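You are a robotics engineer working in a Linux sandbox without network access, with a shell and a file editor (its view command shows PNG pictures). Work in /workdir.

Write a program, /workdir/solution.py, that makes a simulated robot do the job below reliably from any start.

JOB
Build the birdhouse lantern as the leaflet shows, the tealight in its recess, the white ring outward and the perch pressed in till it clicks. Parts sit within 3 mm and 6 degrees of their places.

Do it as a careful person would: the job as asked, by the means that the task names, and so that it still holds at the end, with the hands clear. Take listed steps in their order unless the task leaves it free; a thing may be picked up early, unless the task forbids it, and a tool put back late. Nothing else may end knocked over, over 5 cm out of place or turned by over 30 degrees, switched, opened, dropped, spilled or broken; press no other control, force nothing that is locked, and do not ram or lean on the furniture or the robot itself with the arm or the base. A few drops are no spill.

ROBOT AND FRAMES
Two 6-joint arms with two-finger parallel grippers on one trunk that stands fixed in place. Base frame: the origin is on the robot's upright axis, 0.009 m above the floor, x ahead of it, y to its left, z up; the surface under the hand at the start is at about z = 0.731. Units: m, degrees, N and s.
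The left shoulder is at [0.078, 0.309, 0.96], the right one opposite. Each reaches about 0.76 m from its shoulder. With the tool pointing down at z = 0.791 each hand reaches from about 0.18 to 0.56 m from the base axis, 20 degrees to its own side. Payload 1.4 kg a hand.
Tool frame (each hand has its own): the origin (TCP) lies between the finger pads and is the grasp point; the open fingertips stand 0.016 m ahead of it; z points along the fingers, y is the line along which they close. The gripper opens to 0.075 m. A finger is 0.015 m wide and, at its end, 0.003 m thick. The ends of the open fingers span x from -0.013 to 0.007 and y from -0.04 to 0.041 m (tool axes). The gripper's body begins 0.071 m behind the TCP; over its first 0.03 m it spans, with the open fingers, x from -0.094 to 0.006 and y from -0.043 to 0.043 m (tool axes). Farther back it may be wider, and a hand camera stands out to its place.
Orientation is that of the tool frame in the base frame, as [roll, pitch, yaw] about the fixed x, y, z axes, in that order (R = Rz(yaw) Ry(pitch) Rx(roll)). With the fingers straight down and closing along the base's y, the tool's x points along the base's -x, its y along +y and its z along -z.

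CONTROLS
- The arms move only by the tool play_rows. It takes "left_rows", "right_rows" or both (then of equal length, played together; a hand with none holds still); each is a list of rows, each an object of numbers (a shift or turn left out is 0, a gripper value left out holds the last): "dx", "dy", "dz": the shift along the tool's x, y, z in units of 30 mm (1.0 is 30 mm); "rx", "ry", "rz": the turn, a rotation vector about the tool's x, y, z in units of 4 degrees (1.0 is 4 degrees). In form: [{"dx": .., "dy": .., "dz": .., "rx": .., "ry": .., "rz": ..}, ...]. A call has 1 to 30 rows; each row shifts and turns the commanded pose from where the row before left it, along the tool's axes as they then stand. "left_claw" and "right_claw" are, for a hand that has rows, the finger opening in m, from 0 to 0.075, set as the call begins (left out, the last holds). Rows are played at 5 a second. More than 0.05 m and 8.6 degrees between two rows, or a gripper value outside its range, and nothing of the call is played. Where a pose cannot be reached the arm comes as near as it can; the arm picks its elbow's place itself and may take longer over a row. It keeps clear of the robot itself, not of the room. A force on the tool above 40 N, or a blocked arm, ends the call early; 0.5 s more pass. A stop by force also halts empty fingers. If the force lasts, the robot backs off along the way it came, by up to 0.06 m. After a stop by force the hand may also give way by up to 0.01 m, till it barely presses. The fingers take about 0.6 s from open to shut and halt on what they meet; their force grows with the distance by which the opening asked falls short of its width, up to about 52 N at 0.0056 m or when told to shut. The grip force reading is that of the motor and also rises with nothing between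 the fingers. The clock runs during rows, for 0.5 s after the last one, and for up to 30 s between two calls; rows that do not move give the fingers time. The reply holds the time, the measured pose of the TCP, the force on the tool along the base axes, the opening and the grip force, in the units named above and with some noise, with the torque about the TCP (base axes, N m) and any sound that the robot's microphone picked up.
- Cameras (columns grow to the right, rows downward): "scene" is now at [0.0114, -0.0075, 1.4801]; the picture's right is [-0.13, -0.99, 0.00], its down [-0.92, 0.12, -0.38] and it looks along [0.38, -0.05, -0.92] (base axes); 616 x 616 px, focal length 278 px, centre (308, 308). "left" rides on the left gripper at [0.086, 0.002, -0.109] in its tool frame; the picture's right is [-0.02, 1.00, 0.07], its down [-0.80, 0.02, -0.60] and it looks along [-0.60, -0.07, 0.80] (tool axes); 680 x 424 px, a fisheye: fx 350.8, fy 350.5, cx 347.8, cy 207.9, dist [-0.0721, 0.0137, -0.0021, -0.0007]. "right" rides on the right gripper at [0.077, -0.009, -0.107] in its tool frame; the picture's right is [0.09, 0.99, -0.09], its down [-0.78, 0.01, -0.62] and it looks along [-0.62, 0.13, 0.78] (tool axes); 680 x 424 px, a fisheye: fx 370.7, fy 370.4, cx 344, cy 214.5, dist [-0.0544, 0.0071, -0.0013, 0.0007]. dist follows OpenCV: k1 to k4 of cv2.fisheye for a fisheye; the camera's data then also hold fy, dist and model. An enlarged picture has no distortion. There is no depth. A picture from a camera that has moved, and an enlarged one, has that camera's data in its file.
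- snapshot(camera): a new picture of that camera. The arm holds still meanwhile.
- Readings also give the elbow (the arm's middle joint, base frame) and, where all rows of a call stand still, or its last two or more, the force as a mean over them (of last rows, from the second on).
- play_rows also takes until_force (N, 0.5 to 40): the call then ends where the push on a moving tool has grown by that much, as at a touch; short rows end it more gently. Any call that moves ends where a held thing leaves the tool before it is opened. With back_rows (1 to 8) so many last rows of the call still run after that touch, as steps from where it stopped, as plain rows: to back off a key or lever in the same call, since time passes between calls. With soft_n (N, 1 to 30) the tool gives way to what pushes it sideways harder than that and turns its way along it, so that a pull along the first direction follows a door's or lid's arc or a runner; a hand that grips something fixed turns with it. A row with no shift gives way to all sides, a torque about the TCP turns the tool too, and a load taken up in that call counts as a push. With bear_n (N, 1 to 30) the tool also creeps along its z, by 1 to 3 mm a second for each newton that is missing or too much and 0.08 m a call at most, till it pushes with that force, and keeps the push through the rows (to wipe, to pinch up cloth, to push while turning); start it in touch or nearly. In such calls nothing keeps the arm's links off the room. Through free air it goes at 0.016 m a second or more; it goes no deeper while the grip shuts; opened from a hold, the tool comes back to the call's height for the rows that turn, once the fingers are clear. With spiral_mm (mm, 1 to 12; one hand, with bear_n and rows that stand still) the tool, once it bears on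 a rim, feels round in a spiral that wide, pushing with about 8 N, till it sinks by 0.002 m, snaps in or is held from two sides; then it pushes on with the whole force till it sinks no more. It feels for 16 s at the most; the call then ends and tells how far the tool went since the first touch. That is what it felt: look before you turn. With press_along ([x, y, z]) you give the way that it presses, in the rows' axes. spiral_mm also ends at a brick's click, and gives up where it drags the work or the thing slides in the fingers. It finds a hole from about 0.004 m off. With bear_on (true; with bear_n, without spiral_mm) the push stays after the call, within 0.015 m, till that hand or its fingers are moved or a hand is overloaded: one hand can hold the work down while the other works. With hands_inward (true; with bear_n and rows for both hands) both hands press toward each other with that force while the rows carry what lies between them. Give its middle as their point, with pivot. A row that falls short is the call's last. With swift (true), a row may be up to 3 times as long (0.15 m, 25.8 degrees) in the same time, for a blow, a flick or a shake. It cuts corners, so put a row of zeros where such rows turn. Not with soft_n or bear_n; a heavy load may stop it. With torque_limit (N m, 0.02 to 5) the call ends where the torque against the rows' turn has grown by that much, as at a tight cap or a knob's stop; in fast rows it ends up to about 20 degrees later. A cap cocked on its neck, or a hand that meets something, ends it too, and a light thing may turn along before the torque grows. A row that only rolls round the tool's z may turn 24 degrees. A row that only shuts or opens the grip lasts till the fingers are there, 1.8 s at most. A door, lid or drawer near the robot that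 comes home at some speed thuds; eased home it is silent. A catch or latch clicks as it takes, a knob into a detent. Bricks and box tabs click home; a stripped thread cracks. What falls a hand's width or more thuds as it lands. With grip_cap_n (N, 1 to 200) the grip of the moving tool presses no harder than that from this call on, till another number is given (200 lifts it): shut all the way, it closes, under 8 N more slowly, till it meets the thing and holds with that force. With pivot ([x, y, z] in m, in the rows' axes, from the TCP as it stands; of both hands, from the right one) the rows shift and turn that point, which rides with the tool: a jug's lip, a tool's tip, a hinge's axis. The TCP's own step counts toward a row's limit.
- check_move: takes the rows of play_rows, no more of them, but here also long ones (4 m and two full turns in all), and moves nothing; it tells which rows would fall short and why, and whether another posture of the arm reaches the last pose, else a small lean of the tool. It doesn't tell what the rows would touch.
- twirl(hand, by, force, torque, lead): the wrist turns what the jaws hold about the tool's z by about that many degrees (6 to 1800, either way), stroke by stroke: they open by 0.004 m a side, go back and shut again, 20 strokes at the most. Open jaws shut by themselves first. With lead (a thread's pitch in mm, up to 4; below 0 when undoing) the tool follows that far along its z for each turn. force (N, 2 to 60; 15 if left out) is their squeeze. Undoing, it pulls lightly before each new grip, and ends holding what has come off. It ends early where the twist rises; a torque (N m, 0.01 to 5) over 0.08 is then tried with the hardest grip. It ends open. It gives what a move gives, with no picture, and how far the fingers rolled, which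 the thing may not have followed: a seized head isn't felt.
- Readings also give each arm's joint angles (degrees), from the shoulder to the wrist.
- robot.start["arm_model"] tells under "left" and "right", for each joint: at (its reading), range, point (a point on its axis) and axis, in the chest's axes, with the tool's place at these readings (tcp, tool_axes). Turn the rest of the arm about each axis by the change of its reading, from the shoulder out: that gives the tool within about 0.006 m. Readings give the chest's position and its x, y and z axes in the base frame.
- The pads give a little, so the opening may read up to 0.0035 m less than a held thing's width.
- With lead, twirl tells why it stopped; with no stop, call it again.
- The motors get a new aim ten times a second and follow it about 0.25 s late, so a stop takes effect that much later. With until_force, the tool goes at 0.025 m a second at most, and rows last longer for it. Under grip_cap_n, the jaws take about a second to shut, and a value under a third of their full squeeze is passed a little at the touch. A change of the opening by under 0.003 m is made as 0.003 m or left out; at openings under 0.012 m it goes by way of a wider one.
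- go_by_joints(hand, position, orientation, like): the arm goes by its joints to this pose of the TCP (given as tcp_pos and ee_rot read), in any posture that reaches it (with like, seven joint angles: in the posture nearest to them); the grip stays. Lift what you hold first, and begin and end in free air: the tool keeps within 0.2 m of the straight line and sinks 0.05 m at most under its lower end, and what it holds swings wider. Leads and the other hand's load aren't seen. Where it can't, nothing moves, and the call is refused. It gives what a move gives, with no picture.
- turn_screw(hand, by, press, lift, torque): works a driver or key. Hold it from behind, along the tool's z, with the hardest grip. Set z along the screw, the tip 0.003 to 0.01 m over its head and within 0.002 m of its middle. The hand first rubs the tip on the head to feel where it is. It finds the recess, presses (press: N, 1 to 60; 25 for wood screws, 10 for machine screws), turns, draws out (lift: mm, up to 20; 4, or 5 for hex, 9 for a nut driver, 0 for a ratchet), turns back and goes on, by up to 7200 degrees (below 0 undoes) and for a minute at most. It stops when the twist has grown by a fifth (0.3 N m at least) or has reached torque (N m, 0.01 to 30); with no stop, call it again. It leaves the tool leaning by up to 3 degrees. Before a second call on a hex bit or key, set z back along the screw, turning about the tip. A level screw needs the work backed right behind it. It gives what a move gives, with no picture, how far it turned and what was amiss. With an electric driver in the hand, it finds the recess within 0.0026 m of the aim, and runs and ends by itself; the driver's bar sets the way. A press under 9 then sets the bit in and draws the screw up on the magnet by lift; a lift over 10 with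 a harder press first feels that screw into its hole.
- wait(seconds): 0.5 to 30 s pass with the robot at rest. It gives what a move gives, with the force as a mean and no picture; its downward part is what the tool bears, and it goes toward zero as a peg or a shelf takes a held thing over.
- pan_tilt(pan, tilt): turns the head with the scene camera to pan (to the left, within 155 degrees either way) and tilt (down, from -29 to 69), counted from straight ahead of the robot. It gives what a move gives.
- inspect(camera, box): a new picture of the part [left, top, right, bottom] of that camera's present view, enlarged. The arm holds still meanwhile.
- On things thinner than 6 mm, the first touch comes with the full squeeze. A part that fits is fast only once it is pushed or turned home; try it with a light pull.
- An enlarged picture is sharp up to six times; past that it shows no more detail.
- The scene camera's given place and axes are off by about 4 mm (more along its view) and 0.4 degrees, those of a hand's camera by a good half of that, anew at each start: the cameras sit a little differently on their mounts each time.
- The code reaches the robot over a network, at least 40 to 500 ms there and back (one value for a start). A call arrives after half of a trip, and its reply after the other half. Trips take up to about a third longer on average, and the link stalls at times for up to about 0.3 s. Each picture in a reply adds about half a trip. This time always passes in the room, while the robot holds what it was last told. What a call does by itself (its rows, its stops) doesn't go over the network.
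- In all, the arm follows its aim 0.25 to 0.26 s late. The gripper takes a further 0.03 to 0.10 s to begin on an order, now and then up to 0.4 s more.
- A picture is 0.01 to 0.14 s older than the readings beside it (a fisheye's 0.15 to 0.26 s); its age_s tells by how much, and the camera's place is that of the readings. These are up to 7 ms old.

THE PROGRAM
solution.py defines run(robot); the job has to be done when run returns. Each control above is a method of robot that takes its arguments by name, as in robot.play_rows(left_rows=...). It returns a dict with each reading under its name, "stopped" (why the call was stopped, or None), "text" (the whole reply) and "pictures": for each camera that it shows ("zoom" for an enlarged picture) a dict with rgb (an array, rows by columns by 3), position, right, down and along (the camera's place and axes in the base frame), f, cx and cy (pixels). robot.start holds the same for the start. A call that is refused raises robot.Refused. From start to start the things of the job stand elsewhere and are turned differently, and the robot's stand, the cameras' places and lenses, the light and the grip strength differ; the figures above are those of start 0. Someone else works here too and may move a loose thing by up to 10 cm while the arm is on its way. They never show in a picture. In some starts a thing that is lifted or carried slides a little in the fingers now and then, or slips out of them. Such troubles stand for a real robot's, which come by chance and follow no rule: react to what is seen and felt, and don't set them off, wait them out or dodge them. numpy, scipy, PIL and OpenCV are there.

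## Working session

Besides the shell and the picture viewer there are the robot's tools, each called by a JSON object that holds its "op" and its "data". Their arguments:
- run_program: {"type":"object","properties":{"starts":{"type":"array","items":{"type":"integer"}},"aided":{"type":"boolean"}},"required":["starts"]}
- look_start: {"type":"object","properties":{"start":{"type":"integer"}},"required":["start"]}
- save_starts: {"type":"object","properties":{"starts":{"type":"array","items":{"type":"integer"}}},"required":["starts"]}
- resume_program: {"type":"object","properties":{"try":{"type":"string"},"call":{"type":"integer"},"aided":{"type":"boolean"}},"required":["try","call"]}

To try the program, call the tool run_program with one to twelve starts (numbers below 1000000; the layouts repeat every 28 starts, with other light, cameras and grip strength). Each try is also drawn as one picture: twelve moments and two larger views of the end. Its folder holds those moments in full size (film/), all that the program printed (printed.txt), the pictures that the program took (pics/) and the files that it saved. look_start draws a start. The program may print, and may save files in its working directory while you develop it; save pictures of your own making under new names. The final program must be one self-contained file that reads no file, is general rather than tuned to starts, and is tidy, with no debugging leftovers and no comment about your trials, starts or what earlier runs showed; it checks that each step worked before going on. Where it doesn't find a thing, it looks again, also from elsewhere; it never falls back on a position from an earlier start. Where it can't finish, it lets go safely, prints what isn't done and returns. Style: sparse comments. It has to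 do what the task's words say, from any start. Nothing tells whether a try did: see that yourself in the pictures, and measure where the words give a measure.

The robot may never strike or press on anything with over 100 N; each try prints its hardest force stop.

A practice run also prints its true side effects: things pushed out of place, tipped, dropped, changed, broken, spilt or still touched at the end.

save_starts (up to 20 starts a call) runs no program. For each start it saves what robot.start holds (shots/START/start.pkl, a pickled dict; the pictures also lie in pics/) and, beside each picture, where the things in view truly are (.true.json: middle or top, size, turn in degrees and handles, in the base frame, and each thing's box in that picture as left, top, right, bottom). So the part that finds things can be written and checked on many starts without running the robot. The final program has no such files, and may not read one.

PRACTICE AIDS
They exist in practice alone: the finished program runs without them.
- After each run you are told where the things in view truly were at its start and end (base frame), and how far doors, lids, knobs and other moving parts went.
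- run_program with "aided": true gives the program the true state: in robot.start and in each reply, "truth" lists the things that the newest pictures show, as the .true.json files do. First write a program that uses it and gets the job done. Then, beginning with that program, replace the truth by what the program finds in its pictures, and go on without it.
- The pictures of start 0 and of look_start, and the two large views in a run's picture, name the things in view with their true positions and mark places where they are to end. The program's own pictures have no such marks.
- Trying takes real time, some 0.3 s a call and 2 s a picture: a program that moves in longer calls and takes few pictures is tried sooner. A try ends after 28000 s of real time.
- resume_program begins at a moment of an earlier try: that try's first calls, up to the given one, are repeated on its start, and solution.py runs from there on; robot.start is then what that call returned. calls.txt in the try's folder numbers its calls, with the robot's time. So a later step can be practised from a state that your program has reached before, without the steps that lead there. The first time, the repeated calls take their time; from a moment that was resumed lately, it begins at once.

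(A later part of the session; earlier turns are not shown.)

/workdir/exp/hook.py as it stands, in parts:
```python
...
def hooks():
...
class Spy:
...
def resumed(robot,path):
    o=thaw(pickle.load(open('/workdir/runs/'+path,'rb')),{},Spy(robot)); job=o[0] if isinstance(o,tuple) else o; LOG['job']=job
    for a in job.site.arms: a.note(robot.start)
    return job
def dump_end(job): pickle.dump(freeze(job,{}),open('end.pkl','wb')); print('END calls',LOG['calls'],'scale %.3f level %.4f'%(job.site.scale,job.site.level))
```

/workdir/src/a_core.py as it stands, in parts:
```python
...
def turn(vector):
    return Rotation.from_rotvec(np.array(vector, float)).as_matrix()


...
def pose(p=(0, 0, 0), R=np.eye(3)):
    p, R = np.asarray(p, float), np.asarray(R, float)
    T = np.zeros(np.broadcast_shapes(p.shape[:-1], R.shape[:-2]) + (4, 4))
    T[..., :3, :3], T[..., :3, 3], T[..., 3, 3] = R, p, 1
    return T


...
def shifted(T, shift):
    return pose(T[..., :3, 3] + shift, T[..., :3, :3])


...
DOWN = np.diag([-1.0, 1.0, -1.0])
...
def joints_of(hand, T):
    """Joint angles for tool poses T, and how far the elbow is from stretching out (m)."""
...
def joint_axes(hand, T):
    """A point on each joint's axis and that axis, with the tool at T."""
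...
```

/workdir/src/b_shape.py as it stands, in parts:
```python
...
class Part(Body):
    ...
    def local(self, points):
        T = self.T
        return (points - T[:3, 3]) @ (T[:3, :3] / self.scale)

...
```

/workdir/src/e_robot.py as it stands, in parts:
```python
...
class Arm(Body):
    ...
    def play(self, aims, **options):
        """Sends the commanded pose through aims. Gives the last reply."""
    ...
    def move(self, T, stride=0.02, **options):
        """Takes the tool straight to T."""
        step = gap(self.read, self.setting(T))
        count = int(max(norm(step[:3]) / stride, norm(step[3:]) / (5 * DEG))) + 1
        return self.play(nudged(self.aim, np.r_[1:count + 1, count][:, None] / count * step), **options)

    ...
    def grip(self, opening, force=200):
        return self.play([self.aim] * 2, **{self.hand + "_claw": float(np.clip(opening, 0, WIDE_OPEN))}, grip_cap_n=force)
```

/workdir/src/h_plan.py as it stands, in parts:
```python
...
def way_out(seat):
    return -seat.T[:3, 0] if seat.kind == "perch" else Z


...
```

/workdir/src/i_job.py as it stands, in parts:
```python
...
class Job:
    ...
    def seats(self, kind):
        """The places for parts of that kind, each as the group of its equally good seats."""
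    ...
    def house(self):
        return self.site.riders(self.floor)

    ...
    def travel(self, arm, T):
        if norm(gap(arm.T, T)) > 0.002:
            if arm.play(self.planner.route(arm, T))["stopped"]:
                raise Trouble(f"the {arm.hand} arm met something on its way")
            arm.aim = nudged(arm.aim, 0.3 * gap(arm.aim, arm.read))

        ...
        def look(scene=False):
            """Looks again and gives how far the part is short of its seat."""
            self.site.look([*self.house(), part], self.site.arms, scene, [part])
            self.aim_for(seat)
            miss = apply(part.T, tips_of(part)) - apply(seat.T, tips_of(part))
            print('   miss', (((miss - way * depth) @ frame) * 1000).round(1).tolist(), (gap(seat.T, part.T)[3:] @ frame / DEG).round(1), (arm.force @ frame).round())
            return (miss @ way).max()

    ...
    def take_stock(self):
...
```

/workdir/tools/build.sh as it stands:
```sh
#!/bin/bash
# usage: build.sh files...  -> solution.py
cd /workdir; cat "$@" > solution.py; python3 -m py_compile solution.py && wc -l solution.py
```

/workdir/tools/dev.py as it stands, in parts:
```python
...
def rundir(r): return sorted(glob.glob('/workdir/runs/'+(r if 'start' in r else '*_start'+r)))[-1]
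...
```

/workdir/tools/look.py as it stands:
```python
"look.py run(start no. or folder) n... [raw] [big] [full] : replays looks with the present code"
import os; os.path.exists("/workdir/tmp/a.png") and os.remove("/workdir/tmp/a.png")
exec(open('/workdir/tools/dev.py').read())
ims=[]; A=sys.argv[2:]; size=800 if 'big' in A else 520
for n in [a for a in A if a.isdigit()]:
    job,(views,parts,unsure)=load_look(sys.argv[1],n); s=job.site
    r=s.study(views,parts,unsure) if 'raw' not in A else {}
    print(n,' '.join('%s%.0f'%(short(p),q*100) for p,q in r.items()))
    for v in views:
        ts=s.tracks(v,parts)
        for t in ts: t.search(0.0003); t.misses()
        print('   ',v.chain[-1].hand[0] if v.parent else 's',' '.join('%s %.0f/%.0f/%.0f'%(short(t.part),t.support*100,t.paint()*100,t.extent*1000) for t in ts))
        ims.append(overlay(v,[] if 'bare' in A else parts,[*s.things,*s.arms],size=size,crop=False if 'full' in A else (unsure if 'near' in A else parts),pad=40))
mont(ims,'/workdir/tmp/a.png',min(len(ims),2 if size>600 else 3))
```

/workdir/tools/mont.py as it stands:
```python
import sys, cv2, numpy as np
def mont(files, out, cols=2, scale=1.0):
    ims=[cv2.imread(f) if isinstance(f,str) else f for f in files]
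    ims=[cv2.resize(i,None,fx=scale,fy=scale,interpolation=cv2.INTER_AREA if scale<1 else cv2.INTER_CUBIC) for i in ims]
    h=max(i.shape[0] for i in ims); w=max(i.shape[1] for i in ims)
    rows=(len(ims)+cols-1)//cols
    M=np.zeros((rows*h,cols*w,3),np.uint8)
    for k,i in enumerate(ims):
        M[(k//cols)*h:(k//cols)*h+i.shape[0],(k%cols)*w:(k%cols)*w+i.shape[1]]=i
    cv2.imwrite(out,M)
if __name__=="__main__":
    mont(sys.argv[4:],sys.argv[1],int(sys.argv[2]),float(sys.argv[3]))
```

```bash
cd /workdir && d=$(ls -d runs/* | tail -1); echo $d; cat $d/log.txt | sed 's/ pos[0-9]*//g; s/ low[0-9]*//g' | cut -c1-200 | head -70; tail -5 $d/printed.txt
```

```text
runs/024_start19
PLAN c0 t646 cpu2 perch 4.2 left [[-31.0, 0.0, 0.0]] pitch 20 20 skew 0 slide 0 [ 0. -2.]
 L1 c4 l per90 l[1.3 -1.1 0.9 | -0.3 -0.3 0.1] per[-1.5 0.7 -0.0 | 0.0 -0.0 -0.0]
  grip c9 14.3 mm 55.7 N
  grip c11 14.3 mm 56.0 N
 L2 c12 l per*82 per*[-4.1 0.5 -2.0 | -0.2 -1.8 -0.5]
 L3 c17 slr flo93 gab92 ent97 tea64 per*87 l[4.0 -1.3 -0.1 | -0.1 -0.9 -0.2] r[0.5 0.7 1.8 | 0.6 -0.5 -0.3] per*[-0.9 -0.2 0.2 | 0.3 -0.4 -0.1]
   miss [[-3.8, -0.4, 21.9]] [ 0.5 -0.1 -0.8] [0. 1. 1.]
 L4 c22 slr flo94 gab90 ent90 tea66 per*80 per*[-0.7 -0.2 1.1 | 0.3 0.2 0.1]
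   miss [[0.5, -0.9, 3.8]] [-0.2 -0.2  0.6] [2. 0. 1.]
 L5 c31 lr flo92 gab84 ent83 per*74 per*[-0.1 0.4 -0.0 | -0.1 -0.5 -0.1]
   miss [[-0.9, 1.2, -3.7]] [ 1.3 -0.  -0.1] [1. 0. 2.]
 L6 c34 lr flo92 gab86 ent74 per*74 per*[0.3 -0.2 0.4 | 0.2 0.3 0.2]
   miss [[0.2, -0.2, -3.7]] [ 1.3 -0.   0.4] [2. 0. 3.]
 L7 c38 lr flo91 gab86 ent94 per7 per[0.1 -0.4 -0.1 | 2.5 0.0 0.8]
   placed 0.06636294235835076 [-0.1  0.3 -0.1 -2.5 -0.2  0.8]
PLAN c38 t723 cpu6 roof 0.7 left [[0.0, 0.0, 66.0]] pitch -10 -10 skew 0 slide 0 [0. 0.]
 L8 c42 sl roo98 l[0.2 -1.0 -3.4 | -0.1 -0.2 -0.0] roo[-2.1 -1.9 0.0 | 0.0 0.0 0.1]
  grip c46 15.1 mm 55.9 N
  !c47 stopped in row 5 (left hand): the held thing left the tool; the commandede is now the measured one ['stopped in row 5 (left hand): the held thing left the tool; the commandede is now the measur
  grip c48 0.0 mm 41.1 N
 L9 c49 l roo*59 roo*[1.6 1.4 18.3 | -0.5 -0.1 -0.6]
 L10 c53 slr flo94 gab83 ent91 per29 tea56 roo*18 l[14.7 0.9 -0.0 | 0.3 -2.9 -1.1] roo*[-7.7 2.0 5.1 | -0.8 -4.4 -0.2]
   miss [[18.1, -3.5, 23.1], [19.5, -3.8, 16.2]] [-4.8 -3.4 -0.9] [-1.  2. -0.]
  !c54 None ['left hand out of reach, approached as far as the arm can: row 2 (row 2: joint 4 at its end (1 is at the shoulder); short by 0.01 m and 3.0 degrees)']
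  !c55 None ['left hand out of reach, approached as far as the arm can: row 1 (row 1: joint 4 at its end (1 is at the shoulder); short by 0.007 m and 3.0 degrees)']
  !c56 None ['left hand out of reach, approached as far as the arm can: row 1 (row 1: joint 4 at its end (1 is at the shoulder); short by 0.005 m and 2.0 degrees)']
 L11 c59 slr flo98 gab83 ent91 per4 tea44 roo*22 roo*[-0.5 -0.6 -5.9 | -0.0 -4.9 2.1]
   miss [[3.4, 4.6, 16.9], [8.5, 4.0, 8.2]] [-6.  -0.7 -3.5] [-0.  1.  1.]
  !c60 None ['left hand out of reach, approached as far as the arm can: row 1 (row 1: joint 4 at its end (1 is at the shoulder); short by 0.006 m and 3.0 degrees)']
  !c61 None ['left hand out of reach, approached as far as the arm can: row 1 (row 1: joint 4 at its end (1 is at the shoulder); short by 0.006 m and 3.0 degrees)']
  !c62 None ['left hand out of reach, approached as far as the arm can: row 1 (row 1: joint 4 at its end (1 is at the shoulder); short by 0.005 m and 3.0 degrees)']
  !c63 None ['left hand out of reach, approached as far as the arm can: row 1 (row 1: joint 4 at its end (1 is at the shoulder); short by 0.005 m and 3.0 degrees)']
  !c64 None ['left hand out of reach, approached as far as the arm can: row 1 (row 1: joint 4 at its end (1 is at the shoulder); short by 0.004 m and 3.0 degrees)']
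  !c65 None ['left hand out of reach, approached as far as the arm can: row 1 (row 1: joint 4 at its end (1 is at the shoulder); short by 0.005 m and 3.0 degrees)']
  !c66 None ['left hand out of reach, approached as far as the arm can: row 2 (row 2: joint 4 at its end (1 is at the shoulder); short by 0.003 m and 2.0 degrees)']
  view dropped left
 L12 c68 lr flo90 gab77 roo*24 roo*[8.3 0.8 12.7 | -0.6 6.5 -0.0]
   miss [[-0.9, 9.8, -11.8], [1.7, 9.7, -8.4]] [ 2.4 -0.9 -1.8] [-1.  3. -0.]
 L13 c71 lr flo90 gab72 per46 roo*21 roo*[0.4 -1.1 -0.0 | 0.2 0.3 1.2]
   miss [[-0.3, 1.4, -12.9], [1.7, 1.3, -11.6]] [ 0.9 -0.2 -1.4] [ 1. -0. -1.]
  !c73 None ['left hand out of reach, approached as far as the arm can: row 1 (row 1: joint 4 at its end (1 is at the shoulder); short by 0.011 m and 0.0 degrees)']
 L14 c75 lr flo91 roo22 gab77 per37 roo[0.2 1.6 1.3 | -0.4 1.3 -2.8]
   placed 0.22497319704177565 [ 0.1  1.6  1.3 -0.5  1.2 -2.8]
PLAN c75 t764 cpu9 bird 1.3 right [[3.0, 0.0, 29.0]] pitch -10 -9 skew 0 slide 0 [0. 0.]
 L15 c80 sr bir73 bir[1.5 0.4 -0.0 | 0.0 -0.0 -2.2]
  grip c83 12.2 mm 55.8 N
  grip c85 12.2 mm 55.6 N
 L16 c86 r bir*70 bir*[-1.5 -0.4 0.6 | -0.3 1.9 -0.4]
  view dropped right
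 L17 c91 slr flo98 roo19 ent86 per3 bir*33 l[-0.1 -2.3 2.2 | -0.8 0.0 0.2] r[0.8 1.2 -1.3 | 0.2 0.1 0.1] roo[1.2 -0.7 0.2 | -0.3 -1.0 0.8] bir*[-1.1 -0.2 10.6 | 0.3 -8.7 -0.1]
   miss [[1.5, -1.4, 10.9]] [-0.7 -9.8 -0.6] [-2. -5.  2.]
  view dropped right
 L18 c95 slr flo98 roo18 ent86 per3 bir*73 r[-1.1 1.5 -0.7 | -0.2 0.2 1.0] bir*[-3.5 -0.2 2.2 | 0.2 -1.9 -0.8]
   miss [[3.6, -2.0, 0.6]] [ 0.4 -2.8  2.1] [-1. -4.  0.]
  view dropped right
 L19 c104 lr flo83 roo17 ent85 per2 bir*62 r[-0.6 1.7 0.0 | -0.0 0.0 0.8] bir*[0.7 -0.1 -0.0 | 0.1 2.7 -0.5]
   miss [[0.3, -1.8, -3.5]] [0.  2.5 1.2] [0. 1. 1.]
  view dropped right
 L20 c107 lr flo85 roo19 ent86 per2 bir*66 bir*[1.6 0.3 0.4 | -0.2 1.2 -0.4]
   miss [[-2.8, 1.5, -10.8]] [0.4 0.4 0.3] [1. 2. 1.]
  !c108 None ['heard: thud']
  view dropped right
 L21 c111 lr flo84 roo20 ent86 bir0 per3 bir[-0.0 0.0 -0.1 | -0.3 -0.2 -0.1]
   placed 0.00419065067161946 [-0.   0.  -0.1 -0.3 -0.2 -0.1]
END calls 111 scale 0.985 level 0.7335
```

```bash
cd /workdir && sed -n '1,2p;$p' runs/024_start19/calls.txt
cat > exp/t2.py <<'E'

def run(robot):
    hooks(); job=resumed(robot,'024_start19/look006.pkl'); a=job.site.arms[0]; p=a.load; seat=job.seats('perch')[0][0]; way=way_out(seat); T0=a.read
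    try:
        for i in range(8):
            a.play([shifted(a.aim,-way*0.002)]*3); print(i,(a.read[:3,3]-T0[:3,3])@way*1000,a.force)
            if i%2: job.site.look([*job.house(),p],job.site.arms,False,[p]); print(seat.local(p.origin)*1000)
    except Exception: print(traceback.format_exc()[-400:])
    dump_end(job)
E
tools/build.sh src/*.py exp/hook.py exp/t2.py
```

```text
1 3.8 s play_rows
2 7.5 s play_rows
499 760.6 s inspect
1764 solution.py
```

{"op": "resume_program", "data": {"try": "024_start19", "call": 422}}

```text
start 19: the program ran to its end; ended at 667 s after 16 calls; force stops 0; side effects: bh perch is still touched; bh front is still touched; picture: runs/025_start19/film.png
truly, at the start (base frame, m): birdhouse floor middle [0.273, 0.034, 0.742], turned -177.0 degrees; corner post middle [0.419, 0.256, 0.783], turned -89.0 degrees; corner post middle [0.483, 0.248, 0.783], turned -1.0 degrees; corner post middle [0.411, 0.197, 0.783], turned 178.0 degrees; corner post middle [0.476, 0.189, 0.783], turned 173.0 degrees; entrance wall middle [0.556, -0.139, 0.8], turned -103.0 degrees; low wall middle [0.494, -0.125, 0.778], turned 77.0 degrees; low wall middle [0.47, -0.233, 0.778], turned 77.0 degrees; gable wall middle [0.531, -0.247, 0.8], turned -103.0 degrees; roof middle [0.262, 0.232, 0.771], turned 88.0 degrees; wooden bird middle [0.4, -0.235, 0.758], turned 10.0 degrees; battery tealight middle [0.447, -0.017, 0.752], turned 122.0 degrees; perch middle [0.386, -0.095, 0.741], turned -98.0 degrees; napkin holder middle [0.366, -0.484, 0.748], turned -85.0 degrees; post rack middle [0.441, 0.174, 0.742], turned -97.0 degrees; warp roller middle [0.296, 0.398, 0.749], turned -17.0 degrees
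truly, at the end (base frame, m): birdhouse floor middle [0.273, 0.023, 0.742], turned -177.0 degrees; corner post middle [0.226, -0.024, 0.784], turned -177.0 degrees; corner post middle [0.32, 0.063, 0.784], turned 3.0 degrees; corner post middle [0.221, 0.058, 0.784], turned 93.0 degrees; corner post middle [0.325, -0.019, 0.784], turned -87.0 degrees; entrance wall middle [0.271, 0.058, 0.81], turned -177.0 degrees; low wall middle [0.322, 0.022, 0.791], turned 93.0 degrees; low wall middle [0.224, 0.016, 0.791], turned 93.0 degrees; gable wall middle [0.276, -0.024, 0.81], turned -177.0 degrees; roof middle [0.262, 0.232, 0.771], turned 88.0 degrees; wooden bird middle [0.4, -0.235, 0.758], turned 10.0 degrees; battery tealight middle [0.273, 0.024, 0.763], turned -52.0 degrees; post rack middle [0.441, 0.174, 0.742], turned -97.0 degrees; napkin holder middle [0.366, -0.484, 0.748], turned -85.0 degrees; warp roller middle [0.296, 0.398, 0.749], turned -17.0 degrees; spring comb middle [0.441, 0.387, 0.75], turned 30.0 degrees
```

```bash
cd /workdir && d=$(ls -d runs/* | tail -1); echo $d; cat $d/log.txt | sed 's/ pos[0-9]*//g; s/ low[0-9]*//g' | cut -c1-200 | head -70; python tools/look.py 19 1 near bare | head -1
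```

```text
runs/025_start19
0 -0.683075799732833 [-0.7  3.1  0.5]
1 -1.889156160472702 [-1.2  3.1  1.7]
 L1 c4 lr flo92 gab83 ent81 per*77 per*[0.2 -0.4 -0.1 | 0.3 0.0 0.1]
[-2.7028 -0.3223 -0.9784]
2 -3.6680206524391203 [-0.8  2.4 -1.2]
3 -5.4513791809645005 [-2.5  2.2  1.1]
 L2 c8 lr flo92 gab84 ent84 per*74 flo[0.2 -2.2 0.0 | 0.0 0.0 0.0] per*[-0.0 0.2 0.9 | -0.0 0.3 0.1]
[-1.9172 -0.35   -1.9464]
4 -7.031617097958233 [-1.2  3.4  1.5]
5 -8.64060882690117 [-1.8  3.4  1.7]
 L3 c12 lr flo92 gab85 ent80 per*79 flo[-0.1 -2.1 0.0 | 0.0 0.0 -0.2] per*[-0.1 -0.2 -0.2 | 0.2 0.2 0.1]
[-1.6883 -0.1042 -1.7279]
6 -11.756449888171836 [-0.4  3.9  2.5]
7 -13.927260042344946 [-1.8  3.7  3. ]
 L4 c16 lr flo91 gab83 ent82 per*78 flo[-0.0 -3.8 -0.0 | 0.0 0.0 0.1] per*[0.4 0.0 0.3 | -0.0 0.1 -0.1]
[-1.1268 -0.0699 -1.4935]
END calls 16 scale 0.983 level 0.7345
1 flo93 gab82 ent81 low44 pos86 pos72 pos82 pos64 per*77
```

```bash
cd /workdir; cat > exp/t3.py <<'E'

def run(robot):
    hooks(); job=Job(Spy(robot)); D=[]
    job.take_stock(); a=job.site.arms[0]; a.grip(0)
    rng=np.random.default_rng(0)
    for R in (DOWN, turn(X*-0.7)@DOWN, turn(Y*-0.7)@DOWN):
        T=pose([0.36,0.10,0.79],R); job.travel(a,T)
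        a.move(shifted(T,-Z*0.06),0.003,until_force=10); A=a.aim
        for i in range(12):
            r=a.play([shifted(A,np.r_[rng.uniform(-5,5,2),-rng.uniform(2,7)]/1000)]*3)
            if not r['stopped']: D.append((a.aim,a.read,r['left_wrist_force'],r['left_wrist_torque']))
        a.move(T)
    pickle.dump(D,open('k.pkl','wb'))
E
tools/build.sh src/*.py exp/hook.py exp/t3.py
```

```text
1768 solution.py
```

{"op": "run_program", "data": {"starts": [19]}}

```text
start 19: the program ran to its end; ended at 123 s after 55 calls; force stops 0; side effects: none; picture: runs/026_start19/film.png
truly, at the start (base frame, m): birdhouse floor middle [0.273, 0.034, 0.742], turned -177.0 degrees; corner post middle [0.419, 0.256, 0.783], turned -89.0 degrees; corner post middle [0.483, 0.248, 0.783], turned -1.0 degrees; corner post middle [0.411, 0.197, 0.783], turned 178.0 degrees; corner post middle [0.476, 0.189, 0.783], turned 173.0 degrees; entrance wall middle [0.556, -0.139, 0.8], turned -103.0 degrees; low wall middle [0.494, -0.125, 0.778], turned 77.0 degrees; low wall middle [0.47, -0.233, 0.778], turned 77.0 degrees; gable wall middle [0.531, -0.247, 0.8], turned -103.0 degrees; roof middle [0.262, 0.232, 0.771], turned 88.0 degrees; wooden bird middle [0.4, -0.235, 0.758], turned 10.0 degrees; battery tealight middle [0.447, -0.017, 0.752], turned 122.0 degrees; perch middle [0.386, -0.095, 0.741], turned -98.0 degrees; napkin holder middle [0.366, -0.484, 0.748], turned -85.0 degrees; post rack middle [0.441, 0.174, 0.742], turned -97.0 degrees; warp roller middle [0.296, 0.398, 0.749], turned -17.0 degrees
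truly, at the end (base frame, m): birdhouse floor middle [0.273, 0.034, 0.742], turned -177.0 degrees; corner post middle [0.416, 0.255, 0.783], turned -86.0 degrees; corner post middle [0.481, 0.251, 0.783], turned 3.0 degrees; corner post middle [0.411, 0.196, 0.783], turned 176.0 degrees; corner post middle [0.477, 0.192, 0.783], turned 176.0 degrees; entrance wall middle [0.556, -0.139, 0.8], turned -103.0 degrees; low wall middle [0.494, -0.125, 0.778], turned 77.0 degrees; low wall middle [0.47, -0.233, 0.778], turned 77.0 degrees; gable wall middle [0.531, -0.247, 0.8], turned -103.0 degrees; roof middle [0.262, 0.232, 0.771], turned 88.0 degrees; wooden bird middle [0.4, -0.235, 0.758], turned 10.0 degrees; battery tealight middle [0.447, -0.017, 0.752], turned 122.0 degrees; perch middle [0.386, -0.095, 0.741], turned -98.0 degrees; post rack middle [0.443, 0.174, 0.742], turned -94.0 degrees; spring comb middle [0.441, 0.387, 0.75], turned 30.0 degrees; warp roller middle [0.296, 0.398, 0.749], turned -17.0 degrees
```

```bash
cd /workdir && cat > tmp/x.py <<'E'
exec(open('/workdir/tools/dev.py').read())
D=pickle.load(open(rundir('19')+'/k.pkl','rb')); E=[];Tq=[]
for aim,read,f,t in D:
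    p,ax=joint_axes('left',read); J=np.c_[np.cross(ax,read[:3,3]-p),ax]
    E.append(joints_of('left',aim)[0]-joints_of('left',read)[0]); Tq.append(-J@np.r_[f,t])
E=np.array(E);Tq=np.array(Tq)
for j in range(6):
    k=np.polyfit(E[:,j],Tq[:,j],1); print(j,k,np.std(np.polyval(k,E[:,j])-Tq[:,j]).round(3),np.std(Tq[:,j]).round(2),abs(Tq[:,j]).max().round(2))
print(len(D),np.array([d[2] for d in D])[::3].round())
E
python tmp/x.py
```

```text
0 [55.066  0.104] 0.421 0.45 1.24
1 [256.7517   0.0845] 1.315 1.77 6.29
2 [132.8587   0.2932] 1.167 1.28 4.32
3 [13.4771 -0.0697] 0.521 0.54 1.21
4 [8.0246 0.0929] 0.218 0.22 0.79
5 [1.9452 0.0078] 0.055 0.06 0.13
36 [[-3.  2.  4.]
 [-5.  0.  6.]
 [-3.  3.  5.]
 [-3.  0. 10.]
 [-4. -2. 10.]
 [-4.  1.  8.]
 [-2.  1.  2.]
 [-3.  0.  3.]
 [ 1.  0.  1.]
 [ 2. -1. -2.]
 [ 1. -2. -2.]
 [-0.  1. -1.]]
```

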